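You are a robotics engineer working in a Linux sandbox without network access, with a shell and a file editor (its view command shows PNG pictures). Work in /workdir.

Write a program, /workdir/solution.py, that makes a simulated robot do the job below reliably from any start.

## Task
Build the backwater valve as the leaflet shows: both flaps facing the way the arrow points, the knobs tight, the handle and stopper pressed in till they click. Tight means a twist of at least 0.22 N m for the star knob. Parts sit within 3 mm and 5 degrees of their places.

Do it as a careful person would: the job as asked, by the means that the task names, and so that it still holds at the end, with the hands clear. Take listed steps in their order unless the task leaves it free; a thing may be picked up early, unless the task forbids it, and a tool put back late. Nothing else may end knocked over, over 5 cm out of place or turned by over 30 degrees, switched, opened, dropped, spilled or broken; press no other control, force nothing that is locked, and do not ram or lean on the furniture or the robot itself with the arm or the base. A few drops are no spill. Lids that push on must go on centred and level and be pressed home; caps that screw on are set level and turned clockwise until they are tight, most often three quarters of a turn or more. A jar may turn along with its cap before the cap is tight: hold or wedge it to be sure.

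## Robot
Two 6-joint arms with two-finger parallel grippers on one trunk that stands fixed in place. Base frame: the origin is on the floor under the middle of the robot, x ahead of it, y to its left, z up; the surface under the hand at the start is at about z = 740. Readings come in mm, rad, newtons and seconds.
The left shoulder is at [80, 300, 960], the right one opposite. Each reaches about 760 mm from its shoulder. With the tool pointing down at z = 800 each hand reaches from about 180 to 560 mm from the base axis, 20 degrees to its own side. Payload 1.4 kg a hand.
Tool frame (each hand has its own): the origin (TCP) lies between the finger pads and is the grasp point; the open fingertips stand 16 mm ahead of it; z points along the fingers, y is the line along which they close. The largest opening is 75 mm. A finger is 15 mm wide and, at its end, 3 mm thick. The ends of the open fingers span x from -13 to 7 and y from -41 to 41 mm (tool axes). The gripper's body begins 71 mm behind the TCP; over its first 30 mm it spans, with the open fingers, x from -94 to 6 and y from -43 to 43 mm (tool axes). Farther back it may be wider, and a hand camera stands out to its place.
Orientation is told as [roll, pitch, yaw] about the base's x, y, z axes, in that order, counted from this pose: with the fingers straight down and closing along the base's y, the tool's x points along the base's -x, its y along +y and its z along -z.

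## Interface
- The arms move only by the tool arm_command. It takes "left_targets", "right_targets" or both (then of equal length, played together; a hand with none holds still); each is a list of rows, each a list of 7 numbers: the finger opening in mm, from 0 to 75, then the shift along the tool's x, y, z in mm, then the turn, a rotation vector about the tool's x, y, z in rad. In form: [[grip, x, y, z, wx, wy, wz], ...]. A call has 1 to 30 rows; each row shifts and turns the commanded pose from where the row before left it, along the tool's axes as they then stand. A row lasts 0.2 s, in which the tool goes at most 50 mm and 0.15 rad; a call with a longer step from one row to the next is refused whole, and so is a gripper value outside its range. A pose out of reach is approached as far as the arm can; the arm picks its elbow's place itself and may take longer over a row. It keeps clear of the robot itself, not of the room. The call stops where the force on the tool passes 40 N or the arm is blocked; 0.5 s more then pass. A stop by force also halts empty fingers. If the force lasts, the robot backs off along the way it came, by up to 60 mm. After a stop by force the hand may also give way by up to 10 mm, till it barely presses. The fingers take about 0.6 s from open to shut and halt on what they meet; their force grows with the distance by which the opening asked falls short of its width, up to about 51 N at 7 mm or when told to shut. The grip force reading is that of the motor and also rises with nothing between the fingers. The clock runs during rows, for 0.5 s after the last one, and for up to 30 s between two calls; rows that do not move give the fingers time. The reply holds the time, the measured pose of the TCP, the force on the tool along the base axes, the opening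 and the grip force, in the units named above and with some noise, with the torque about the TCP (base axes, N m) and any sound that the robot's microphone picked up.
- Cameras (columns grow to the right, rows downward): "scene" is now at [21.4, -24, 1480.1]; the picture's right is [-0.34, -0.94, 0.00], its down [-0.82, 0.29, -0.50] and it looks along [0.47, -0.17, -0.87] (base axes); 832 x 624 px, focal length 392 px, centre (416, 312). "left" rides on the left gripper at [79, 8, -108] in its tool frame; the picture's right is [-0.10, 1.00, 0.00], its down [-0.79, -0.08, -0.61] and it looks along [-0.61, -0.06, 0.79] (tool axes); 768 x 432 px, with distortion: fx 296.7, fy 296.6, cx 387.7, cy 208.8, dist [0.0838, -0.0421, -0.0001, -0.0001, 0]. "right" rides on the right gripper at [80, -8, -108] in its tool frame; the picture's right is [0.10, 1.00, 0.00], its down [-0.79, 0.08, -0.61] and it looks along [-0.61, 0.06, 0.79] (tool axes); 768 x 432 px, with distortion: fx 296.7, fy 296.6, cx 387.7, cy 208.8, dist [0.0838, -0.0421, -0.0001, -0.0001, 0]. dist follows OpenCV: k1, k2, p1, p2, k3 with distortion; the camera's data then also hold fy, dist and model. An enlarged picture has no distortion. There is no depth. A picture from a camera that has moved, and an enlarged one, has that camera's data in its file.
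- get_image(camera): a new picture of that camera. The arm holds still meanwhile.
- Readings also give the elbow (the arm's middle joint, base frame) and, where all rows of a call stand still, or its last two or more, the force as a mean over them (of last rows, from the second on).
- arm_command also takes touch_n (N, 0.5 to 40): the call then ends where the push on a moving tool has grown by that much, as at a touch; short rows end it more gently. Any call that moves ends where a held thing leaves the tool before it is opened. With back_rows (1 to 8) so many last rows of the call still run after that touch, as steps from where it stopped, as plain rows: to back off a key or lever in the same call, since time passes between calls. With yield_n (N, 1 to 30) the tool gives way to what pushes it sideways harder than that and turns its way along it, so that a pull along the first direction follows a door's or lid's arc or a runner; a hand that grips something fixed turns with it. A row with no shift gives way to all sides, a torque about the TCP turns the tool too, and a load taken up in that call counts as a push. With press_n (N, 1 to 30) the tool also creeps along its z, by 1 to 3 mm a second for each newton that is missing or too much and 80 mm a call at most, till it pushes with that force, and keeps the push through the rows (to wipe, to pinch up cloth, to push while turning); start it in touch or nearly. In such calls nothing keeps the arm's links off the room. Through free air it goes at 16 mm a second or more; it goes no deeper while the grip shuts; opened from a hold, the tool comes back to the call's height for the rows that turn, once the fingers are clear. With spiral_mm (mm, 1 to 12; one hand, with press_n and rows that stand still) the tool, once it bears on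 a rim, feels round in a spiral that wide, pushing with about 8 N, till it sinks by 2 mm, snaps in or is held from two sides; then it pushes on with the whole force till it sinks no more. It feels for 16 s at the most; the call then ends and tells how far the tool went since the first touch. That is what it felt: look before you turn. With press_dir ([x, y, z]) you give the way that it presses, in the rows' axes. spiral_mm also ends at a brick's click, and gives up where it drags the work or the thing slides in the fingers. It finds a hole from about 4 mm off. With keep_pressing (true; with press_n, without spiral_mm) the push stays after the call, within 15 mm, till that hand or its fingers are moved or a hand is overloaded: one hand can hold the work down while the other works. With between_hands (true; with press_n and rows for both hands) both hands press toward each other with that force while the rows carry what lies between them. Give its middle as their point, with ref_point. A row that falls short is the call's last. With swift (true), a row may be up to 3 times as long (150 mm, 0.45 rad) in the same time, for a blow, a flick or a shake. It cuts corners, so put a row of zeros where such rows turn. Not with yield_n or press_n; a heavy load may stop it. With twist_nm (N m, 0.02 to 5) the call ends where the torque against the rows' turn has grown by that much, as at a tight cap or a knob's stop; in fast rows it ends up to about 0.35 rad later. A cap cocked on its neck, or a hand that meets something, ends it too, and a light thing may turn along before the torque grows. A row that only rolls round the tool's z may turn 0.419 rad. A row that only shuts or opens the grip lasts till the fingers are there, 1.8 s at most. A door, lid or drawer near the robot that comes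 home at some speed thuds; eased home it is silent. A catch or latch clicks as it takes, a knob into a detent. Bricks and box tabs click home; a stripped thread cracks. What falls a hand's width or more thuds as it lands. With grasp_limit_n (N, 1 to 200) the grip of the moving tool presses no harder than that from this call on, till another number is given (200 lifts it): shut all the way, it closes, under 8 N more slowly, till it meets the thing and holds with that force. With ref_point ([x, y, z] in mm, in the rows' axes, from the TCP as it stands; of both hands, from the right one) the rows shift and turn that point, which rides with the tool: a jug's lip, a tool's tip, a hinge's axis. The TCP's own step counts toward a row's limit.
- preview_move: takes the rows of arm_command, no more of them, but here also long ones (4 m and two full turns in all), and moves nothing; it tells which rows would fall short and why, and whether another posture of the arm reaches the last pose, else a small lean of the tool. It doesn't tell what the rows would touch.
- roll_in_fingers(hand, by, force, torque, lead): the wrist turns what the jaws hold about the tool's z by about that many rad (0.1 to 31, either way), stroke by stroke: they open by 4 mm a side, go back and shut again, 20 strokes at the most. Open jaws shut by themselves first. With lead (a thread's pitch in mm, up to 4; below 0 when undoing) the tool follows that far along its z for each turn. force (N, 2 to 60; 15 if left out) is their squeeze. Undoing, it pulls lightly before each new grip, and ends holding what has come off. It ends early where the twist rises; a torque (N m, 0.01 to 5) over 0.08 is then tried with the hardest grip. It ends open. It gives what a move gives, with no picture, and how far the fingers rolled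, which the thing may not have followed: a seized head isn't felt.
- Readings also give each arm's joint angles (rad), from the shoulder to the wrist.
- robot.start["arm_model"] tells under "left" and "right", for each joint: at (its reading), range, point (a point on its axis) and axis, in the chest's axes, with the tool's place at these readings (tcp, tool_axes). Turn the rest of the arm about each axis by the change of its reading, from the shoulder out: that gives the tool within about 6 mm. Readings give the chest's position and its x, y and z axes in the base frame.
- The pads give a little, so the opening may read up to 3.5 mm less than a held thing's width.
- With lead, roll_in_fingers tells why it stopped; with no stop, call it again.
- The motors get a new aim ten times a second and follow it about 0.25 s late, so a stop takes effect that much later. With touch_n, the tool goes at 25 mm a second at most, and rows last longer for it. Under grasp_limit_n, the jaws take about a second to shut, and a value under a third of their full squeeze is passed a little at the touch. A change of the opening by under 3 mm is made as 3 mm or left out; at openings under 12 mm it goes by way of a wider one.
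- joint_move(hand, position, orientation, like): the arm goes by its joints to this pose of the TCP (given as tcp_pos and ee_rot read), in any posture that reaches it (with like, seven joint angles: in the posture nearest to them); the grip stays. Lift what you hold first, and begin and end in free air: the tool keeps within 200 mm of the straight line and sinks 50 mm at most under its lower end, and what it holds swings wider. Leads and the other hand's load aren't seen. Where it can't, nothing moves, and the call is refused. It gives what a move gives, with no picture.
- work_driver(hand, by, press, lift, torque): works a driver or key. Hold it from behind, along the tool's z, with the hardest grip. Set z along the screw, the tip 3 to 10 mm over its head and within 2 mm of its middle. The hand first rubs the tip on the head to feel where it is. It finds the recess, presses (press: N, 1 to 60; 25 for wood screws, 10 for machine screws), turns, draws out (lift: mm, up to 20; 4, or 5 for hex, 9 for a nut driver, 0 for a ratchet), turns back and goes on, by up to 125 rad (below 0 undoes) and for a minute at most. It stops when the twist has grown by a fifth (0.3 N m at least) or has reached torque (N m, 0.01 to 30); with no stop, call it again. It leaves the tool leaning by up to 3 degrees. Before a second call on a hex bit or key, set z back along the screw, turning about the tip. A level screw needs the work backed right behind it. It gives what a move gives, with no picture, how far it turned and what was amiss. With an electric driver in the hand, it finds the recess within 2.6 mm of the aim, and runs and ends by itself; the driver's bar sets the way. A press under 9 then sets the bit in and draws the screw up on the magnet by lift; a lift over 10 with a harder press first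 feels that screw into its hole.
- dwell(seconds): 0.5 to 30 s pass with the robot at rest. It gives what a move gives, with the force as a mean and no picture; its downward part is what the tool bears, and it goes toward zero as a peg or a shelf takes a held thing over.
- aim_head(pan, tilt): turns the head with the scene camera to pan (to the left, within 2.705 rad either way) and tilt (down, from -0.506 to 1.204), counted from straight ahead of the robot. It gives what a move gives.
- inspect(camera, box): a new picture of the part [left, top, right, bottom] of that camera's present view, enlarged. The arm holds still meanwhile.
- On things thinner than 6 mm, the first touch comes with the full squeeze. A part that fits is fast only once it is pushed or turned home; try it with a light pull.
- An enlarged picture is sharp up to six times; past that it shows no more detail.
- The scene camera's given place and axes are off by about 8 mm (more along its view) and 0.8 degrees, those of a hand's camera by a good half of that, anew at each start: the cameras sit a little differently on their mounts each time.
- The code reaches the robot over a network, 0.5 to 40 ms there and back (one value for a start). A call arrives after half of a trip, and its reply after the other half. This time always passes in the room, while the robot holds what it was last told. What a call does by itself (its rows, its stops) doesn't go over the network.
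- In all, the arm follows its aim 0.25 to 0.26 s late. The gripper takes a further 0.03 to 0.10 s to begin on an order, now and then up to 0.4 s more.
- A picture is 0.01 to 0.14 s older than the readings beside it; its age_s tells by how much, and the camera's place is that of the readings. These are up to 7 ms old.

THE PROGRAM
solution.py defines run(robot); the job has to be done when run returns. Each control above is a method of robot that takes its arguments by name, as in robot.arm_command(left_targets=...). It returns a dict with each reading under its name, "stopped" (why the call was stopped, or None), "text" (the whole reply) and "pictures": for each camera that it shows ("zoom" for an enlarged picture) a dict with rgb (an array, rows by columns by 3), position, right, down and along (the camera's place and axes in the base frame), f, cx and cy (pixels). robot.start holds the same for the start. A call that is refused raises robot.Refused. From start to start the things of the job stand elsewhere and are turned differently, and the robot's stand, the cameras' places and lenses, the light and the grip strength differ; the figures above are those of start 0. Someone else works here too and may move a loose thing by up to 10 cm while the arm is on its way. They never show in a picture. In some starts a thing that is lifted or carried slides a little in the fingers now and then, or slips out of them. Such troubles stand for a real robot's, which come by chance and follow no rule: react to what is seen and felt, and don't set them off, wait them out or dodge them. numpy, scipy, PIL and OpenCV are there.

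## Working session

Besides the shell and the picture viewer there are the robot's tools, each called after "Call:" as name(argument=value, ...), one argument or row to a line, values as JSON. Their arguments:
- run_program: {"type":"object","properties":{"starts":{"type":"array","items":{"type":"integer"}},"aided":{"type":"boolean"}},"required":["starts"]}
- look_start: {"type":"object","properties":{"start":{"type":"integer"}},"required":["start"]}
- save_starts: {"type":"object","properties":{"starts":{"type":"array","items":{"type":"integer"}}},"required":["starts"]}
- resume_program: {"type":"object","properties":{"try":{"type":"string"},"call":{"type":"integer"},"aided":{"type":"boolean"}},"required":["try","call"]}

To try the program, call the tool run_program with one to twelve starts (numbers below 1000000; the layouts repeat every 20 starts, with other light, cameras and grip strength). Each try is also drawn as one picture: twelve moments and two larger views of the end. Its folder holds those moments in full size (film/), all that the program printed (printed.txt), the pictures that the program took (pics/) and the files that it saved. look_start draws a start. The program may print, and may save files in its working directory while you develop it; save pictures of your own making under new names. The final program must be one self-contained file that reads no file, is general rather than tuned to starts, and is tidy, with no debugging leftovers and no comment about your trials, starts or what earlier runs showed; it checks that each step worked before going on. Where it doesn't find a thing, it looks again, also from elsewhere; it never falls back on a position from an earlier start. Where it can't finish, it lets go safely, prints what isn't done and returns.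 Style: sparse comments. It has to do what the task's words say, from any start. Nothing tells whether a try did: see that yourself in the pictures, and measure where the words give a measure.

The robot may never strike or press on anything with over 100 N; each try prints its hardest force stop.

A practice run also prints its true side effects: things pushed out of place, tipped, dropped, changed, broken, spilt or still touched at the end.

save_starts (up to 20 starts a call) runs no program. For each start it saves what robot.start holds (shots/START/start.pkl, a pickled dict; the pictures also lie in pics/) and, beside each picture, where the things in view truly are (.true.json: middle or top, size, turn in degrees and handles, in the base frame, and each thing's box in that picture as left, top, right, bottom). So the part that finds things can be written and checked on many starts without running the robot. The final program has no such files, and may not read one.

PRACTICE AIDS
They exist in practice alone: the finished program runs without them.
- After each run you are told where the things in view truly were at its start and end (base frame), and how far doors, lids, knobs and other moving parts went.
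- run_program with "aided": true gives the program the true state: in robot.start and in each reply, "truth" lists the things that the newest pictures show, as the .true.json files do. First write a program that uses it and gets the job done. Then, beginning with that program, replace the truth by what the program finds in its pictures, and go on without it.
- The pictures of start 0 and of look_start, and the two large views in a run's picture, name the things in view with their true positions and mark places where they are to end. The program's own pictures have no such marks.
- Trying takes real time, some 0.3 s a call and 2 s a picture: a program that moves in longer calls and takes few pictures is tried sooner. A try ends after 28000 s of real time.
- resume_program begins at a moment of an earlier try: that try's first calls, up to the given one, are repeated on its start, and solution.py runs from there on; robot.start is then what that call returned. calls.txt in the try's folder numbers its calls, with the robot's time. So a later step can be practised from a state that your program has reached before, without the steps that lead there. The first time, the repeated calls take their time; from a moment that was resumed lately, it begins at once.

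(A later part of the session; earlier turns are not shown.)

```bash
cd /workdir && cat src/arm.py
```

```text
# ---------------------------------------------------------------- arms and cameras

HANDS = ("left", "right")
STAND = Shape().box(-300, 158, -430, 430, 0, 925, False).box(-120, 90, -90, 90, 900, 1560, False)
SHELF = Shape().box(-60, 153, -403, 403, 890, 915, False)
# Expected sizes of an arm's errors: joint offsets, sag, play, and where it stands from the work.
ERROR_SIZES = np.r_[[0.03] * 5, 0.06, 1e-6, 0.001, 0.002, 0.004, 0.006, 0.006, 1e-6, 0.004, 0.004, 0.004, 0.004, 0.015,
                    15, 15, 1.5, 0.003, 0.003, 0.015]
SHARPEST = 4.0  # pixels per mm worth having
SPRINGS = vec(250, 250, 250, 15, 15, 15) * 1000  # N mm per rad
BACK_OFF = 60.0
ON_BENCH, FALLEN = (8, 8, 2.5, 0.01, 0.01, 0.1), (8, 8, 4, 0.05, 0.05, 0.1)  # how far a thing may be off its known pose


class Trouble(Exception):
    """A step that did not work."""


class Thing:
    def __init__(self, name, shape, T, play=ON_BENCH):
        self.name, self.shape, self.T, self.play = name, shape, T, play
        self.view, self.home, self.missed = None, None, []

    def corners(self):
        return apply(self.T, np.concatenate(self.shape.corners))

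    def middle(self):
        return apply(self.T, sum(self.shape.bounds) / 2)


class Camera:
    def __init__(self, cell, name):
        self.cell, self.name = cell, name
        self.wide = cell.robot.start["pictures"][name]

    def sight(self, T=None):
        """An empty view from where the camera is, or from T."""
        view = copy.copy(self.blank)
        view.T, view.blocks = self.pose() if T is None else T, self.cell.blocks(self.name)
        return view

    def blank(self):
        return View(self.wide)

    def look(self, points=None, margin=0.0):
        """A new picture: the whole, or the part that holds the points and a margin (mm) round them."""
        box = None if points is None else self.box(np.atleast_2d(points), margin)
        if box is None:
            picture = self.cell.call("get_image", camera=self.name)["pictures"][self.name]
        else:
            picture = self.cell.call("inspect", camera=self.name, box=box)["pictures"]["zoom"]
        view = View(picture, self.pose())
        view.blocks = self.cell.blocks(self.name)
        return view

    def box(self, points, margin):
        view = self.sight()
        depth = apply(inv(view.T), points)[:, 2:]
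        if depth.min() < 30:
            return None
        uv, pad = view.project(points), margin * view.f / depth
        low, high = np.clip((uv - pad).min(0), 0, view.size), np.clip((uv + pad).max(0), 0, view.size)
        share = max(((high - low) / view.size).max(), 1 / 6, view.f / depth.mean() / SHARPEST)
        if share > 0.85:
            return None
        size = np.round(view.size * share)
        corner = np.round(np.clip((low + high - size) / 2, 0, view.size - size))
        return [int(v) for v in (*corner, *(corner + size))]


class Head(Camera):
    def __init__(self, cell):
        super().__init__(cell, "scene")
        self.given, self.fix = camera_pose(self.wide), np.eye(4)
        self.home = self.angles = tuple(cell.robot.start["head pan, tilt"])

    def pose(self):
        return self.given @ self.fix

    def turn(self, pan, tilt):
        if (pan, tilt) != self.angles:
            self.cell.call("aim_head", pan=float(pan), tilt=float(tilt))
            self.angles = (pan, tilt)
            self.given = camera_pose(self.cell.call("get_image", camera="scene")["pictures"]["scene"])


class Arm(Camera):
    """Poses are true ones, unless they are called read or aim: those are as the motors tell them."""

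    def __init__(self, cell, hand):
        super().__init__(cell, hand)
        self.kin = Kinematics(cell.robot.start, hand)
        self.take(cell.robot.start)
        self.aim, self.grip = self.read, OPEN
        self.errors, self.sightings = np.zeros(len(ERROR_SIZES)), []
        self.mount = self.mount_prior = inv(self.read) @ camera_pose(self.wide)
        self.mount_sizes = vec(4, 4, 4, 0.007, 0.007, 0.007)
        self.held, self.hold, self.grasp, self.taken, self.local = None, None, np.eye(4), np.eye(4), np.eye(4)
        self.sure, self.askew = None, False

    def folded(self, outward, forward=0.0):
        """A posture that keeps the hand high over all that may stand on the bench."""
        return vec(-outward * self.kin.sign, forward - 0.3, 1.7 - forward, 1.2, 0, 0)

    def take(self, reply):
        h = self.name
        if h + "_tcp_pos" in reply:
            self.read = pose(reply[h + "_tcp_pos"], Rotation.from_euler("xyz", reply[h + "_ee_rot"]).as_matrix() @ DOWN_POSE)
            self.q = self.kin.solve(self.read)[0]
            self.opening = float(reply[h + "_opening"])
            self.force, self.torque = vec(*reply[h + "_contact_force"]), vec(*reply[h + "_ft_torque"])

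    # ---- what the joints' errors do

    def bend(self, q, e):
        load = self.kin.load(q)
        return e[:6] + e[6:12] * load + e[12:18] * np.tanh(load / 0.1)

    def footing(self, e):
        """Where the arm stands, with the correction that holds near its present posture."""
        return self.local @ twisted(np.eye(4), e[18:24], self.kin.base)

    def place(self, q=None, errors=None):
        q, e = self.q if q is None else q, self.errors if errors is None else errors
        return self.footing(e) @ self.kin.forward(q + self.bend(q, e))

    def pose(self):
        return self.place() @ self.mount

    def joints_for(self, T):
        """The motors' angles for a tool pose, and their margin from the limits."""
        true, margin = self.kin.solve(inv(self.footing(self.errors)) @ T)
        if margin < -0.4:
            return true, margin
        q = true - self.bend(true - self.errors[:6], self.errors)
        return q, min(self.kin.margin(q), margin + 0.05 if true[2] > FORE_BEND else margin)

    def margins(self, T):
        """The same margin, roughly, for many poses."""
        q, margin = self.kin.solve(inv(self.footing(self.errors)) @ T)
        motors = self.kin.margin(q - self.bend(vec(0, 0.7, 1.1, 0.6, 0, 0), self.errors))
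        return np.where(q[..., 2] > FORE_BEND, np.minimum(motors, margin + 0.05), margin)

    def aim_for(self, T, force=None, at=None):
        """With a force: the aim at which the springy joints push so at a point, while the tool is held at T."""
        q = self.joints_for(T)[0]
        if force is not None:
            q = q + self.kin.levers(q, apply(inv(T), at)) @ force / SPRINGS
        return self.kin.forward(np.clip(q, self.kin.low + 0.005, self.kin.high - 0.005))

    def learn(self, T, fit):
        """Takes in how a thing known to be at T was seen from here; the fit turns about the tool."""
        slop = np.diag(vec(0.7, 0.7, 0.7, 0.002, 0.002, 0.002) ** 2)
        weight = np.linalg.cholesky(np.linalg.inv(2 * fit.spread() + slop)).T
        self.sightings.append((self.q, T @ inv(fit.T) @ self.pose(), weight))
        sizes = np.r_[ERROR_SIZES, self.mount_sizes]

        def misfit(x):
            out, mount = [x / sizes], twisted(self.mount_prior, x[-6:], TIPS)
            for q, camera, weight in self.sightings:
                tool = self.place(q, x)
                r = weight @ twist_between(camera, tool @ mount, tool[:3, 3])
                out.append(r / (1 + r @ r / 25) ** 0.25)
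            return np.concatenate(out)

        x, steps = np.r_[self.errors, twist_between(self.mount_prior, self.mount, TIPS)], np.diag(sizes / 100)
        for _ in range(3):
            r = misfit(x)
            x = x - steps @ np.linalg.lstsq(np.array([misfit(x + d) - r for d in steps]).T, r, rcond=None)[0]
        self.errors, self.mount = x[:-6], twisted(self.mount_prior, x[-6:], TIPS)

    # ---- room

    def shape(self, opening=None, camera=True):
        opening = self.opening if opening is None else opening
        return hand_shape(self.name if camera else None, 2 * round(opening / 2))

    def links(self, q):
        """The shoulder, the elbow, the forearm's two ends, the wrist, and the motor that stands out there."""
        q = q + self.errors[:6]
        shoulder, elbow, pitch, wrist = self.kin.chain(q)[0] + self.errors[18:21]
        inward = [(rz(q[0]) @ ry(q[1:k].sum()))[:, 0] for k in (3, 4)]
        return np.array([shoulder, elbow, elbow - 60 * inward[0], pitch, wrist, wrist - 58 * inward[1]])

    def bodies(self, q=None, opening=None):
        q = self.q if q is None else q
        return [(self.shape(opening), self.place(q)), (link_shape(self.links(q)), np.eye(4))]

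    def blocks(self, q):
        hand, links = self.bodies(q)
        return {self.name: (*hand, 2.5 if self.sightings else 12.0), self.name + " arm": (*links, 5.0)}

    def room(self, q, obstacles, opening=None, load=None):
        """How far the arm, its hand and a load (points in tool axes) stay from the obstacles and the table."""
        hand, balls = self.shape(opening).cloud, link_balls(self.links(q))
        points = np.r_[apply(self.place(q), hand if load is None else np.r_[hand, load]), balls[:, :3]]
        radius = np.r_[np.zeros(len(points) - len(balls)), balls[:, 3]]
        return min([(points[:, 2] - radius).min() - TABLE] +
                   [shape.clearance(apply(inv(T), points), radius) for shape, T in obstacles])

    def room_at(self, T, obstacles, opening=None, load=None):
        q, margin = self.joints_for(T)
        return self.room(q, obstacles, opening, load) if margin > -0.015 else -100.0

    def way_out(self, T, obstacles, opening=None):
        """The direction in which the open hand is best drawn back from this pose, and the room it has there."""
        ways = [unit(up * UP - T[:3, 2]) for up in (1, 0, 9)]
        ways += [unit(way + 0.45 * rz(a)[:, 0]) for way in ways[::2] for a in np.arange(8) * math.pi / 4]
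        best = (ways[0], -math.inf)
        for way in ways:
            room = math.inf
            for by, more in ((BACK_OFF, -4), (30, 0), (12, 1), (21, 0), (5, 2), (42, 0)):
                room = min(room, self.room_at(shifted(T, by * way), obstacles, opening) + more) if room > best[1] else room
            best = max(best, (way, room), key=lambda option: option[1])
            if best[1] > 4.5:
                break
        return best

    # ---- moving

    def send(self, aims, **options):
        """Returns why the move was cut short, if it was."""
        aims = list(aims)
        while aims:
            rows, last = [], self.aim
            while aims and len(rows) < 30:
                d, a = gap(last, aims[0])
                n = int(max(d / 48, a / 0.147)) + 1
                before, last = last, aims.pop(0) if n == 1 else blend(last, aims[0], 1 / n)
                step = inv(before) @ last
                rows.append([float(v) for v in (self.grip, *step[:3, 3], *rotvec(step))])
            reply = self.cell.call("arm_command", **{self.name + "_targets": rows}, **options)
            self.aim = self.read if reply["stopped"] or "out of reach" in reply["text"] else last
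            if reply["stopped"]:
                return reply["stopped"]

    def travel(self, goal, want=25.0):
        """To a tool pose or to joint angles, round what is in the way."""
        self.local, self.sure = np.eye(4), None
        if goal.ndim == 2:
            goal, margin = self.joints_for(goal)
            if margin < -0.03:
                raise Trouble(f"out of the {self.name} arm's reach")
        legs = self.held and Route(self, goal, want / 3, 0.05).low_and_level()
        legs = legs or Route(self, goal, want, 0.2).around() or Route(self, goal, want / 2, 0.05).around()
        if not legs:
            raise Trouble(f"no clear way for the {self.name} arm")
        self.aim, aims = self.read, [aim for leg in legs for aim in self.paced(np.array(leg))]
        stop = self.send(aims + aims[-1:])
        if stop:
            raise Trouble(f"the {self.name} arm was stopped on its way: {stop}")

    def paced(self, leg):
        """A row's aim after another along the postures: slower with a load, at both ends and near the full stretch."""
        stride, swing = (22, 0.07) if self.held else (38, 0.115)
        fine = np.concatenate([np.linspace(a, b, int(length(a, b) / 8) + 1, endpoint=False) for a, b in zip(leg, leg[1:])] + [leg[-1:]])
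        poses = self.kin.forwards(fine)[1]
        rows = [max(d / stride, turn / swing, 1e-6) for d, turn in map(gap, poses, poses[1:])] / np.clip(fine[1:, 2] + 0.1, 0.5, 1)
        clock = np.r_[0, np.cumsum(rows)]
        k = np.arange(math.ceil(clock[-1]) + 5)
        speed = np.cumsum(np.minimum(np.minimum(k + 1, k[::-1] + 1) / 6, 1))
        at = np.transpose([np.interp(clock[-1] * speed / speed[-1], clock, joint) for joint in fine.T])
        return list(self.kin.forwards(at)[1])

    def glide(self, T, speed=80.0, **options):
        """In a straight line, at this speed (mm/s)."""
        start, goal = self.aim, self.aim_for(T)
        (d, a), way = gap(start, goal), goal[:3, 3] - start[:3, 3]
        n = math.ceil(max(d / (0.2 * speed), a / min(0.12, 0.0012 * speed), 0.5))
        stop = self.send([blend(start, goal, k / n) for k in range(1, n + 1)] + [goal], **options)
        if stop and "on the row's line" in stop:
            self.aim = blend(start, goal, np.clip((self.read - start)[:3, 3] @ way / (d * d + 1e-6), 0, 1))
        return stop

    def settle(self, T, within, points=(TIPS, (0, 0, -30)), tries=4, most=25.0):
        """Takes out what the soft joints leave of a move, as it shows at these points (tool axes); returns what is left."""
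        goal = self.aim_for(T)
        for k in range(tries + 1):
            off = np.linalg.norm((apply(self.read, points) - apply(goal, points)) * (1, 1, 0.5), axis=1).max()
            if off < within or off > most or k == tries or np.linalg.norm(self.force) > 12:
                self.aim = blend(goal, self.read, 0.5)
                return off
            self.aim = blend(goal, self.read, 0.7 if k else 1.0)
            if self.send([goal, goal]):
                return math.inf

    def fingers(self, opening):
        self.grip = float(np.clip(opening, 0, OPEN))
        self.send([self.aim] * 2)

    def retire(self):
        rest = self.folded(0 if self.held else 1.2)
        if np.abs(self.q - rest).max() > 0.1:
            self.travel(rest)


class Cell:
    """The robot and what is known of the things round it."""

    def __init__(self, robot):
        self.robot, self.things, self.heard, self.rng = robot, {}, "", np.random.default_rng(0)
        self.arms = [Arm(self, hand) for hand in HANDS]
        self.head = Head(self)

    def call(self, tool, **arguments):
        try:
            reply = getattr(self.robot, tool)(**arguments)
        except self.robot.Refused as why:
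            raise Trouble(f"the robot refused a call: {why}")
        self.heard += " ".join(line for line in reply["text"].splitlines() if "heard" in line)
        for arm in self.arms:
            arm.take(reply)
        for arm in self.arms:
            if arm.held and arm.opening < arm.hold.width - 4.5:
                lost, arm.held = self.things.pop(arm.held.name), None
                raise Trouble(f"the {lost.name} slipped out of the fingers")
            if arm.held:
                arm.held.T = arm.place() @ arm.grasp
        return reply

    def other(self, arm):
        return self.arms[arm is self.arms[0]]

    def obstacles(self, arm=None, without=()):
        """With an arm: what it has to keep clear of now. Without: what stands on the bench."""
        skip = [*without, *([arm.held] if arm else [a.held for a in self.arms])]
        found = [(STAND, np.eye(4))] + [(t.shape, t.T) for t in self.things.values() if t not in skip]
        return found + (self.other(arm).bodies() if arm else [])

    def blocks(self, camera):
        found = {"shelf": (SHELF, np.eye(4), 5.0), **{t.name: (t.shape, t.T, 0.5) for t in self.things.values()}}
        for arm in self.arms:
            found.update({arm.name: (arm.shape(camera=False), arm.place(), 1.5)} if arm.name == camera else arm.blocks(arm.q))
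        return found
```

```bash
cd /workdir && cat src/sur.py; cat tmp/ev.sh tmp/lg.sh tmp/drops2.py
```

```text
# ---------------------------------------------------------------- finding things

NEEDED = [name for name in SORTS if name not in ("leaflet", "block")]


def padded(view, mm):
    """The view with what stands in its way made larger."""
    view = copy.copy(view)
    view.blocks = {name: (shape, T, grow + mm) for name, (shape, T, grow) in view.blocks.items()}
    return view


def right_way_round(sort, fit, view):
    """The fit, or the same turned end for end, whichever shows the sort's marks better."""
    if sort.marks is None:
        return fit
    axis = UP if tilt_of(fit.T) < 0.1 and sort is GATE_SORT else fit.T[:3, 2]
    fits = [fit_edges(sort.shape, turned(fit.T, rot(a * axis), fit.T[:3, 3]), [view], AT_REST, 5, spacing=3) for a in (0, math.pi)]
    return max(fits, key=lambda f: f.support + fit_edges(sort.marks, f.T, [view], [0.5] * 3 + [0.003] * 3, 3, spacing=3).support)


def brightness(shape, T, view):
    W = apply(T, shape.cloud)
    u, v = view.project(W[view.sees(W)]).astype(int).T
    return np.median(view.rgb[v, u].max(1)) if len(u) else 64


def coloured(sort, T, view, share):
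    painted = 0.75 if sort.shape is HANDLE else 1.0
    return sort.colour == "other" or view.share(sort.shape, T, view.colour(sort.colour))[1] > share * painted


class Bench(Cell):
    def __init__(self, robot):
        super().__init__(robot)
        self.body = self.top = self.unseen = self.before = None

    def missing(self, names=SORTS):
        return [name for name in names if name not in self.things]

    def margin(self, P):
        """How far points lie inside the bench's edge."""
        if self.top is None:
            return np.full(np.shape(P)[:-1], np.inf)
        T, half = self.top
        return (half - np.abs(apply(inv(T), P)[..., :2])).min(-1)

    def hazard(self, P):
        """How bad a fall from these points would be: the higher the worse, and worse by the body, by the edge or out of reach."""
        fall = np.maximum(P[..., 2] - TABLE, 0) / 130
        by_body = 1 - (np.abs(apply(inv(self.body.T), P)[..., :2]) - (150, 90)).max(-1) / 70
        far = np.min([np.linalg.norm((P - arm.kin.base)[..., :2], axis=-1) for arm in self.arms], 0) / 100 - 5
        return fall ** 2 + (np.clip(by_body, 0, 1) + np.clip(far, 0, 2) + np.clip((110 - self.margin(P)) / 35, 0, 5)) * (0.3 + fall)

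    def traces(self, sort, view, mask):
        """The mask's patches on the bench that have about the sort's size, each with its place and radius."""
        level = apply(sort.rests[0][0], sum(sort.shape.bounds) / 2)[2]
        for pixels in patches(mask & view.whole(self.margin(view.floor(level)[0]) > 15)):
            W = view.on_plane(pixels, level)
            centre = (W.min(0) + W.max(0)) / 2
            if 0.15 < len(pixels) / view.pixels(centre, 1.0) ** 2 / sort.area < 6 and np.linalg.norm(centre[:2]) < 1300:
                yield pixels, centre, np.ptp(W, axis=0).max() / 2

    def guesses(self, sort, view):
        """Fits of the sort to the patches of its colour that nothing known explains, the best first."""
        seen, size, fits = view.whole(padded(view, 3).floor(TABLE)[1]), np.ptp(sort.shape.bounds, axis=0).max() / 2, []
        for _, centre, extent in self.traces(sort, view, view.colour(sort.colour) & seen):
            radius = min(abs(extent - size) + 0.5 * size + 5, 220)
            fits += sweep(sort.shape, sort.rests, view, seen, centre, radius, 4)[:1 + (sort is GATE_SORT)]
        return sorted((fit for fit in fits if fit.support > 0.3), key=lambda fit: -fit.support)

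    def racked(self):
        return [self.things[name] for name in GATES if self.stands(name, 10)]

    def stands(self, name, level):
        return name in self.things and abs(self.things[name].T[2, 3] - TABLE - level) < 5 and tilt_of(self.things[name].T) < 0.1

    def beside(self, sort, view):
        """Steel mirrors the bench and may show no colour of its own, so the rack's other slot is always worth a look."""
        places = [gate.T @ pose((x, 0, 0)) for gate in self.racked() for x in (-70, 70) if sort is GATE_SORT]
        fits = [fit_edges(GATE, T, [view], AT_REST, 5, spacing=3) for T in places]
        return sorted((fit for fit in fits if fit.count > 30), key=lambda fit: -fit.support)

    def confirm(self, name, sort, camera, guess):
        """Takes a close look at a guess; returns the thing if it is there."""
        thing = Thing(name, sort.shape, guess.T)
        view = camera.look(thing.corners(), 25)
        fits = sweep(sort.shape, sort.rests, view, view.whole(view.floor(TABLE)[1]), thing.middle(), 22)
        fits.append(fit_edges(sort.shape, guess.T, [view], AT_REST, 12, thing.middle(), spacing=3))
        fit = max(fits, key=lambda f: f.support + 0.7 * view.overlap(sort.shape, f.T, sort.colour, thing.middle()))
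        return self.accept(name, fit, view, ON_BENCH)

    def accept(self, name, fit, view, play):
        sort = SORTS[name]
        fit = right_way_round(sort, fit, view)
        thing = Thing(name, sort.shape, fit.T @ pose(3 * UP, rx(math.pi)) if sort.shape is GASKET and fit.T[2, 2] < 0 else fit.T, play)
        thing.view, points = view if sort is GATE_SORT else None, apply(fit.T, sort.shape.cloud)
        clash = any(t.shape.clearance(apply(inv(t.T), points)) < -4 + 2 * (t.shape is sort.shape)
                    for t in self.things.values() if t.shape not in (RACK, REST))
        if fit.support > sort.support and fit.count > 40 and view.sees(points).mean() > 0.3 and coloured(sort, fit.T, view, 0.5) and not clash:
            return thing

    def resting_gap(self, points):
        return min(points[:, 2].min() - TABLE, *(shape.clearance(apply(inv(T), points), within=20) for shape, T in self.obstacles()))

    def bedded(self, shape, fit, view):
        """The fit, moved along the line of sight until it lies on the bench or on something known."""
        ray, points = unit(fit.centre - view.T[:3, 3]), apply(fit.T, shape.cloud)
        by = min(range(-60, 61, 2), key=lambda by: abs(self.resting_gap(points + by * ray)) + abs(by) * math.dist(*shape.bounds) / 800)
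        loose = np.linalg.inv(np.diag([9, 9, 0.2, 0.01, 0.01, 0.01]))
        return fit_edges(shape, shifted(fit.T, by * ray), [view], loose, 8, fit.centre + by * ray, spacing=3)

    def rummage(self, name, camera, wide):
        """Looks for a fallen thing, any way up and also on others, where the bench is bare or the picture has changed."""
        sort, seen = SORTS[name], wide.whole(padded(wide, 3).floor(TABLE)[1])
        shape, size, new = sort.shape, math.dist(*sort.shape.bounds) / 2, seen
        tints = {GATE: ["grey"], KNOB: ["dark", "yellow"]}.get(shape, [sort.colour])
        if camera is self.head:
            unlike = [thing.name for thing in self.things.values() if thing.shape is not shape]
            new = (np.linalg.norm(wide.tone - self.before.tone, axis=2) > 0.2) & wide.whole(padded(wide.without(*unlike), 3).floor(TABLE)[1])
        found = widened((new | seen) & wide.colour(tints[0]), 1 + 2 * (shape is GASKET))
        for pixels, centre, _ in sorted(self.traces(sort, wide, found), key=lambda trace: -new[tuple(trace[0].T[::-1])].sum())[:3]:
            middles = [wide.on_plane(wide.project(centre), TABLE + z) for z in (25, 75, 150) if TABLE + z + size < wide.T[2, 3]]
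            view, patch = camera.look(middles or centre, 1.5 * size), 0 * found
            patch[tuple(pixels.T[::-1])] = 1
            mask, core = (view.enlarged(wide, part) * np.any([*map(view.colour, tints)], 0) for part in (new | seen, patch))

            def merit(fit):
                in_sight, on_mask = view.share(shape, fit.T, mask)
                return fit.support * min(1, in_sight / 0.3) + on_mask * (view.silhouette(shape, fit.T) & core).sum() / (core.sum() + 1)

            loose = sorted((fit for middle in middles for fit in tumble(shape, view, mask, middle, 5)), key=merit)[-5:]
            fits = [(merit(fit) + 0.08, fit) for fit in sweep(shape, sort.rests, view, widened(mask, 25), centre, 0.7 * size)]
            for fit in (self.bedded(shape, fit, view) for fit in loose):
                fits.append((merit(fit) - abs(self.resting_gap(apply(fit.T, shape.cloud))) / 30, fit))
            best, fit = max(fits, key=lambda option: option[0], default=(0, None))
            thing = best > 1.0 and self.accept(name, fit, view, FALLEN)
            if thing:
                return thing

    def review(self, view, names):
        """Forgets the things that should show in this view and don't."""
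        for thing in [self.things[name] for name in names if name in self.things]:
            rest = view.without(thing.name)
            if padded(rest, 3).sees(apply(thing.T, thing.shape.cloud)).mean() > 0.6:
                fit = find_edges(thing.shape, thing.T, [rest], [4, 4, 1, 0.005, 0.005, 0.04], spacing=3)
                if fit.support < 0.4 or not coloured(SORTS[thing.name], fit.T, rest, 0.45):
                    del self.things[thing.name]

    def find(self, name, camera, view):
        sort = SORTS[name]
        for guess in self.beside(sort, view) + self.guesses(sort, view)[:3]:
            thing = self.confirm(name, sort, camera, guess)
            if thing:
                return thing

    def scan(self, camera, doubted=()):
        """Looks for whatever is missing with this camera, from where it is."""
        view, barren = camera.look(), []
        self.review(view, doubted)
        new_gate = self.missing(GATES)
        for name in (name for name in self.missing() if not any(SORTS[name] is sort for sort in barren)):
            view.blocks = self.blocks(camera.name)
            thing = self.before and name in NEEDED and self.rummage(name, camera, view) or self.find(name, camera, view)
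            if thing:
                self.things[name] = thing
            else:
                barren.append(SORTS[name])
        if new_gate and all(name in self.things and self.things[name].view for name in GATES):
            self.tell_gates_apart()
        self.add_stands()
        view.blocks = self.blocks(camera.name)
        self.unseen = self.unseen[~padded(view, 12).sees(self.unseen) | ~view.inside(view.project(self.unseen), 20)]
        for thing in self.things.values():
            self.unseen = self.unseen[thing.shape.distance(apply(inv(thing.T), self.unseen)) > 15]

    def tell_gates_apart(self):
        """Judges each gate again, with the other known to stand in the way; the lighter one is the steel one."""
        gates, found = [self.things[name] for name in GATES], []
        for gate, other in (gates, gates[::-1]):
            view = gate.view.without(*GATES)
            view.blocks[other.name] = (GATE, other.T, 0.5)
            T = right_way_round(GATE_SORT, Fit(gate.T), view).T
            found.append((brightness(GATE, T, view), T, gate.view))
        for gate, (_, T, view) in zip(gates, sorted(found, key=lambda f: -f[0])):
            gate.T, gate.view = T, view

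    def add_stands(self):
        """The rack and the gasket's rest are known by what stands in them."""
        gates = self.racked()
        if len(gates) == 2:
            self.things["rack"] = Thing("rack", RACK, pose((*(gates[0].T + gates[1].T)[:2, 3] / 2, TABLE), rz(yaw_of(gates[0].T))))
        if self.stands("gasket", 16):
            self.things["rest"] = Thing("rest", REST, shifted(self.things["gasket"].T, -16 * UP))

    def forget_views(self):
        T, half = self.top
        cells = apply(T, [(x, y, 12) for x, y in itertools.product(*(np.arange(25 - h, h - 20, 25) for h in half))])
        self.unseen = cells[np.min([np.linalg.norm((cells - arm.kin.base)[:, :2], axis=1) for arm in self.arms], 0) < 780]

    def uncover(self):
        """Swings an arm, high up, out of the head's way to what it has not seen; tells whether that was worth it."""
        def gain(arm, q):
            view = self.head.sight()
            view.blocks.update(arm.blocks(q))
            return padded(view, 12).sees(self.unseen).sum()

        options = [(arm, arm.folded(outward, forward)) for arm in self.arms for outward in (-0.1, 0.4, 0.9, 1.4, 1.9) for forward in (0, 0.7)]
        arm, q = max(options, key=lambda option: gain(*option))
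        if gain(arm, q) < 8:
            return False
        arm.travel(q, 50)
        self.scan(self.head)
        return True

    def peer(self):
        """Looks with a hand's camera where no camera has seen the bench yet; tells whether there was such a view."""
        options = []
        for target in self.rng.permutation(self.unseen)[:10]:
            for arm in (arm for arm in self.arms if not arm.held):
                for q in itertools.islice(self.viewpoints(arm, target, (260, 420), (0.6, 1), self.obstacles(arm), 55, 600), 4):
                    view = arm.sight(arm.place(q) @ arm.mount)
                    view.blocks[arm.name] = (arm.shape(camera=False), arm.place(q), 1.5)
                    near = np.linalg.norm(self.unseen - view.T[:3, 3], axis=1) < 520
                    options.append(((padded(view, 12).sees(self.unseen) & view.inside(view.project(self.unseen), 30) & near).sum(), arm, q))
        gain, arm, q = max(options, key=lambda option: option[0], default=(0, None, None))
        if gain:
            arm.travel(q, 50)
            self.scan(arm)
        return gain > 0

    def search(self, names, by_hand=True):
        for look, tries in ((self.uncover, 3), (self.peer, 8 * by_hand)):
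            for _ in range(tries):
                if not self.missing(names) or not look():
                    break
        self.park()

    def park(self):
        for arm in self.arms:
            arm.retire()

    def free_places(self, thing):
        """Poses in which the thing may be laid down on the bench, within reach."""
        (T, half), obstacles, found = self.top, self.obstacles(without=[thing]), []
        for u in self.rng.uniform(-1, 1, (4000 * (thing.shape not in (GATE, GASKET)), 3)):
            P = pose(apply(T, (*(u[:2] * half), -TABLE)), rz(math.pi * u[2])) @ SORTS[thing.name].rests[0][0]
            if min(math.dist(P[:2, 3], arm.kin.base[:2]) for arm in self.arms) < 620 and len(found) < 500:
                points = apply(P, thing.shape.cloud)
                if self.margin(points).min() > 25 and all(shape.clearance(apply(inv(O), points)) > 18 for shape, O in obstacles):
                    found.append(P)
        if thing.shape is GASKET and "rest" in self.things:
            found += [self.things["rest"].T @ pose(16 * UP, rz(a)) for a in (0, math.pi)]
        return found

    # ---- the first looks

    def stow(self):
        for arm in self.arms:
            T = arm.place()
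            tilt = rot(0.3 * np.cross(unit((T[:3, 3] - arm.kin.base) * (1, 1, 0)), UP))
            arm.glide(shifted(turned(T, tilt, T[:3, 3]), 130 * UP), 120)
            arm.travel(arm.folded(-arm.q[0] * arm.kin.sign))
            arm.retire()

    def find_body(self):
        """Finds the bolted body, and corrects the head's camera so that the body is level at its height."""
< truncated lines 270-277 >
...es(BODY_SORT, wide)[:2]:
                view = self.head.look(apply(guess.T, np.concatenate(BODY.corners)), 25)
                fit = right_way_round(BODY_SORT, find_edges(BODY, guess.T, [view], [8, 8, 10, 0.015, 0.015, 0.03]), view)
                fit = fit_edges(BODY, fit.T, [view], [30, 30, 30, 0.03, 0.03, 0.1], 8, spacing=3)
                if fit.support > BODY_SORT.support and fit.count > 200:
                    level = turned(np.eye(4), rot(np.cross(fit.T[:3, 2], UP)), view.T[:3, 3])
                    level[2, 3] += FLANGE - (level @ fit.T)[2, 3]
                    self.head.fix, wide.T = inv(self.head.given) @ level @ view.T, level @ wide.T
                    body = Thing("body", BODY, pose((level @ fit.T)[:3, 3], rz(yaw_of(level @ fit.T))))
                    self.measure_bench(wide, body)
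                    self.body = self.things["body"] = body
                    return
        raise Trouble("the valve body was not found")

    def measure_bench(self, view, body):
        pieces = [view.on_plane(pixels, TABLE)[:, :2] for pixels in patches(view.colour("wood") & view.whole(view.floor(TABLE)[1]), 7)]
        pieces = [P for P in pieces if len(P) > 300 and np.linalg.norm(P - body.T[:2, 3], axis=1).min() < 520]
        if not pieces:
            raise Trouble("the bench was not made out")
        middle, size, turn = cv2.minAreaRect(np.concatenate(pieces).astype(np.float32))
        self.top = pose((*middle, TABLE), rz(rad(turn))), vec(*size) / 2

    def survey(self):
        if self.body is None:
            self.stow()
            self.find_body()
        self.forget_views()
        self.scan(self.head)
        self.search(SORTS, by_hand=False)
        for arm in self.arms:
            if len(arm.sightings) < 4:
                self.calibrate(arm)
            arm.retire()
        self.search(SORTS)
        if self.missing(NEEDED):
            raise Trouble("not found: " + ", ".join(self.missing(NEEDED)))

    # ---- getting the arms right

    def viewpoints(self, arm, target, distances, slopes, obstacles, room=55.0, tries=4000):
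        """Postures from which the hand's camera looks down on the target, at these distances (mm) and slopes."""
        heading = math.atan2(*(target - arm.kin.base)[1::-1])
        for u in self.rng.uniform(-1, 1, (tries, 6)):
            R = tool_axes(heading + 1.7 * u[0], 0.45 + 0.9 * u[1], u[2])
            ray = unit(arm.mount[:3, :3] @ vec(0.45 * u[3], -0.34 + 0.12 * u[4], 1))
            if slopes[0] < -(R @ ray)[2] < slopes[1]:
                q, margin = arm.joints_for(pose(target - R @ (arm.mount[:3, 3] + ray * np.interp(u[5], (-1, 1), distances)), R))
                if margin > 0.12 and arm.room(q, obstacles) > room:
                    yield q

    def near_views(self, arm, target, nearest, slope, obstacles, room, count):
        """So many viewpoints: from close by, and from farther off if there are too few of those."""
        found = []
        for k in range(3):
            distances = (nearest + 150 * k, nearest + 150 * (k + 1))
            found += itertools.islice(self.viewpoints(arm, target, distances, (slope * 0.75 ** k, 1), obstacles, room), count - len(found))
            if len(found) > count / 2:
                break
        return found

    def body_views(self, arm, count):
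        """Postures, as different as can be, from which the hand's camera sees the body."""
        found = self.near_views(arm, apply(self.body.T, (0, 0, -30)), 265, 0.45, self.obstacles(arm), 55, 80)
        chosen = [min(found, key=lambda q: abs(q[4]) + abs(q[5]))] if found else []
        while len(chosen) < min(count, len(found)):
            chosen.append(max(found, key=lambda q: min(np.linalg.norm((q - c) * vec(1, 1.5, 1.5, 1, 1, 0.6)) for c in chosen)))
        tour = chosen[:1]
        for _ in chosen[1:]:
            tour.append(min((q for q in chosen if not any(q is t for t in tour)), key=lambda q: np.abs(q - tour[-1]).max()))
        return tour

    def sight_body(self, arm, view, doubt):
        """Corrects the arm's errors by how the body shows in its view."""
        view, T = view.without("body"), self.body.T
        loose = doubt * vec(1, 1, 1, 0.004, 0.004, 0.004)
        fit = find_edges(BODY, T, [view], loose, arm.place()[:3, 3], 5)
        if fit.support > 0.4 and fit.count > 100:
            fit = fit_edges(BODY, fit.T, [view], 3 * loose, 5, arm.place()[:3, 3], spacing=4)
            arm.learn(T, fit)

    def sight_fingers(self, arm, view):
        """Corrects the camera's place on the hand by how the open fingers show; tells whether they did."""
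        view = view.without(*view.blocks)
        view.T = arm.mount
        fit = find_edges(finger_outline(), np.eye(4), [view], [4, 4, 4, 0.002, 0.002, 0.002], spacing=3)
        if fit.support > 0.7:
            arm.mount = arm.mount_prior = shifted(arm.mount, TIPS - apply(fit.T, TIPS))
            arm.mount_sizes[:3] = 0.5
        return fit.support > 0.7

    def calibrate(self, arm):
        fingers = False
        for q in self.body_views(arm, 8):
            arm.travel(q, 50)
            fingers = fingers or self.sight_fingers(arm, arm.look(apply(arm.place(), finger_outline().corners[0]), 6))
            known = len(arm.sightings)
            view = arm.look(self.body.corners(), 40 if known < 2 else 10)
            self.sight_body(arm, view, 12 if known < 1 else 7 if known < 3 else 4)
        if len(arm.sightings) < 4:
            raise Trouble(f"the {arm.name} hand's camera does not make out the body")
#!/bin/bash
# ev.sh run [from to] [extra pattern]
awk -v a=${2:-0} -v b=${3:-99999} '$1>=a && $1<=b' /workdir/runs/$1/log.txt | grep -E "PLAN|TROUBLE|STEP|STOPPED|TEXT${4:+|$4}" | grep -v "as much as was asked" | sed -E 's/ +/ /g; s/ Tq \[[^]]*\]//; s/stopped in row [0-9]+ \([a-z]+ hand\): //; s/; the commanded pose.*//; s/ -> None//; s/ cpu [0-9.]+//' | cut -c1-${W:-190}
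#!/bin/bash
# lg.sh run from to [width]
awk -v a=$2 -v b=$3 '$1>=a && $1<=b' /workdir/runs/$1/log.txt | sed -E 's/ +/ /g; s/ Tq \[[^]]*\]//; s/stopped in row [0-9]+ \([a-z]+ hand\): //; s/; the commanded pose.*//; s/ -> None//' | cut -c1-${4:-170}


# drop tests
DROP = dict(armed=False, left=0, rng=None, at=None, name=None)
RECORD = True
_clasp2 = Job.clasp
def clasp2(self, arm, thing, grip):
    _clasp2(self, arm, thing, grip)
    DROP['armed'] = DROP['left'] > 0 and DROP['rng'].random() < (0.5 if thing.shape is GATE and DROP['n'] == 0 else 1.0)
    DROP['n'] += 1
Job.clasp = clasp2
_send2 = Arm.send
def send2(self, aims, **kw):
    if DROP['armed'] and self.held and sys._getframe(1).f_code.co_name == 'travel':
        k = min(len(aims) - 1, int(DROP['rng'].uniform(3, 32)))
        DROP['armed'], DROP['left'] = False, DROP['left'] - 1
        _send2(self, aims[:k], **kw)
        DROP['at'], DROP['name'] = self.held.middle(), self.held.name
        log(f'DROP {self.held.name} row {k}/{len(aims)} at', brief(self.held.T), DROP['at'].round(0))
        self.fingers(min(75, self.hold.width + 12)); self.fingers(0)
        log('DROP did not come off')
        return
    return _send2(self, aims, **kw)
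Arm.send = send2
_recover2 = Job.recover
def recover2(self):
    _recover2(self)
    if DROP['at'] is not None and RECORD:
        at, DROP['at'] = DROP['at'] * (1, 1, 0) + 780 * UP, None
        views = [self.head.look(), self.head.look(at, 230)]
        truths = [DEV['truth']]
        key = {'steel gate': 'steel flap', 'black gate': 'black flap', 'lid': 'valve lid', 'gasket': 'lid gasket', 'stopper': 'stopper', 'handle': 'handle'}.get(DROP['name'], 'star knob')
        ts = [t for tr in truths for t in tr if key in t['name'] and not any(k.shape is SORTS[DROP['name']].shape and math.dist(k.middle(), t['centre']) < 18 for k in self.things.values())]
        log('DROP LANDED', [(t['centre'], apply(inv(self.body.T), t['centre']).round(0).tolist(), t['yaw'], t['tilt']) for t in ts[:1]])
        keep, self.before = self.before, None; dump(f"drop_{DEV['calls']}.pkl", dict(before=pack(keep), cell=self, views=list(map(pack, views)), name=DROP['name'], at=at, truth=ts[:1])); self.before = keep
Job.recover = recover2
def fast_screw(self, arm, stud, height, stroke):
    knob = arm.held
    T = self.at(*stud, height, yaw_of(inv(self.body.T) @ knob.T)) @ inv(arm.grasp)
    self.start_thread(arm, T, self.at(*stud, height)[:3, 3]); arm.fingers(arm.hold.width + 17)
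def run(robot):
    job = Job(robot); Job.screw = fast_screw
    _check = Job.check
    Job.check = lambda self, name, *a: None if name in KNOBS else _check(self, name, *a)
    DROP['rng'] = np.random.default_rng(int(robot.start['pictures']['scene']['rgb'].sum()))
    job.persist(job.survey, tries=2); job.number_knobs(); out = []
    for name, step, *arguments in job.steps():
        if name in KNOBS: continue
        DROP.update(left=COUNT.get(name, 0), n=0); job.before = job.head.look()
        try:
            job.persist(step, name, *arguments, tries=TRIES); out.append(name + f" ok{COUNT.get(name, 0) - DROP['left']}")
        except Exception as why:
            log('STEP FAILED', name, traceback.format_exc() if not isinstance(why, Trouble) else why); out.append(f'{name} FAILED after {COUNT.get(name, 0) - DROP["left"]} ({str(why)[-22:]})')
            with contextlib.suppress(Exception): job.give_up()
        job.done.append(name)
    print('; '.join(out))
TRIES = 8; COUNT = {'steel gate': 2, 'black gate': 2, 'handle': 2, 'stopper': 2}
_print = print
def print(*a, **k):
    if 'trying again' not in str(a[0]): _print(*a, **k)
```

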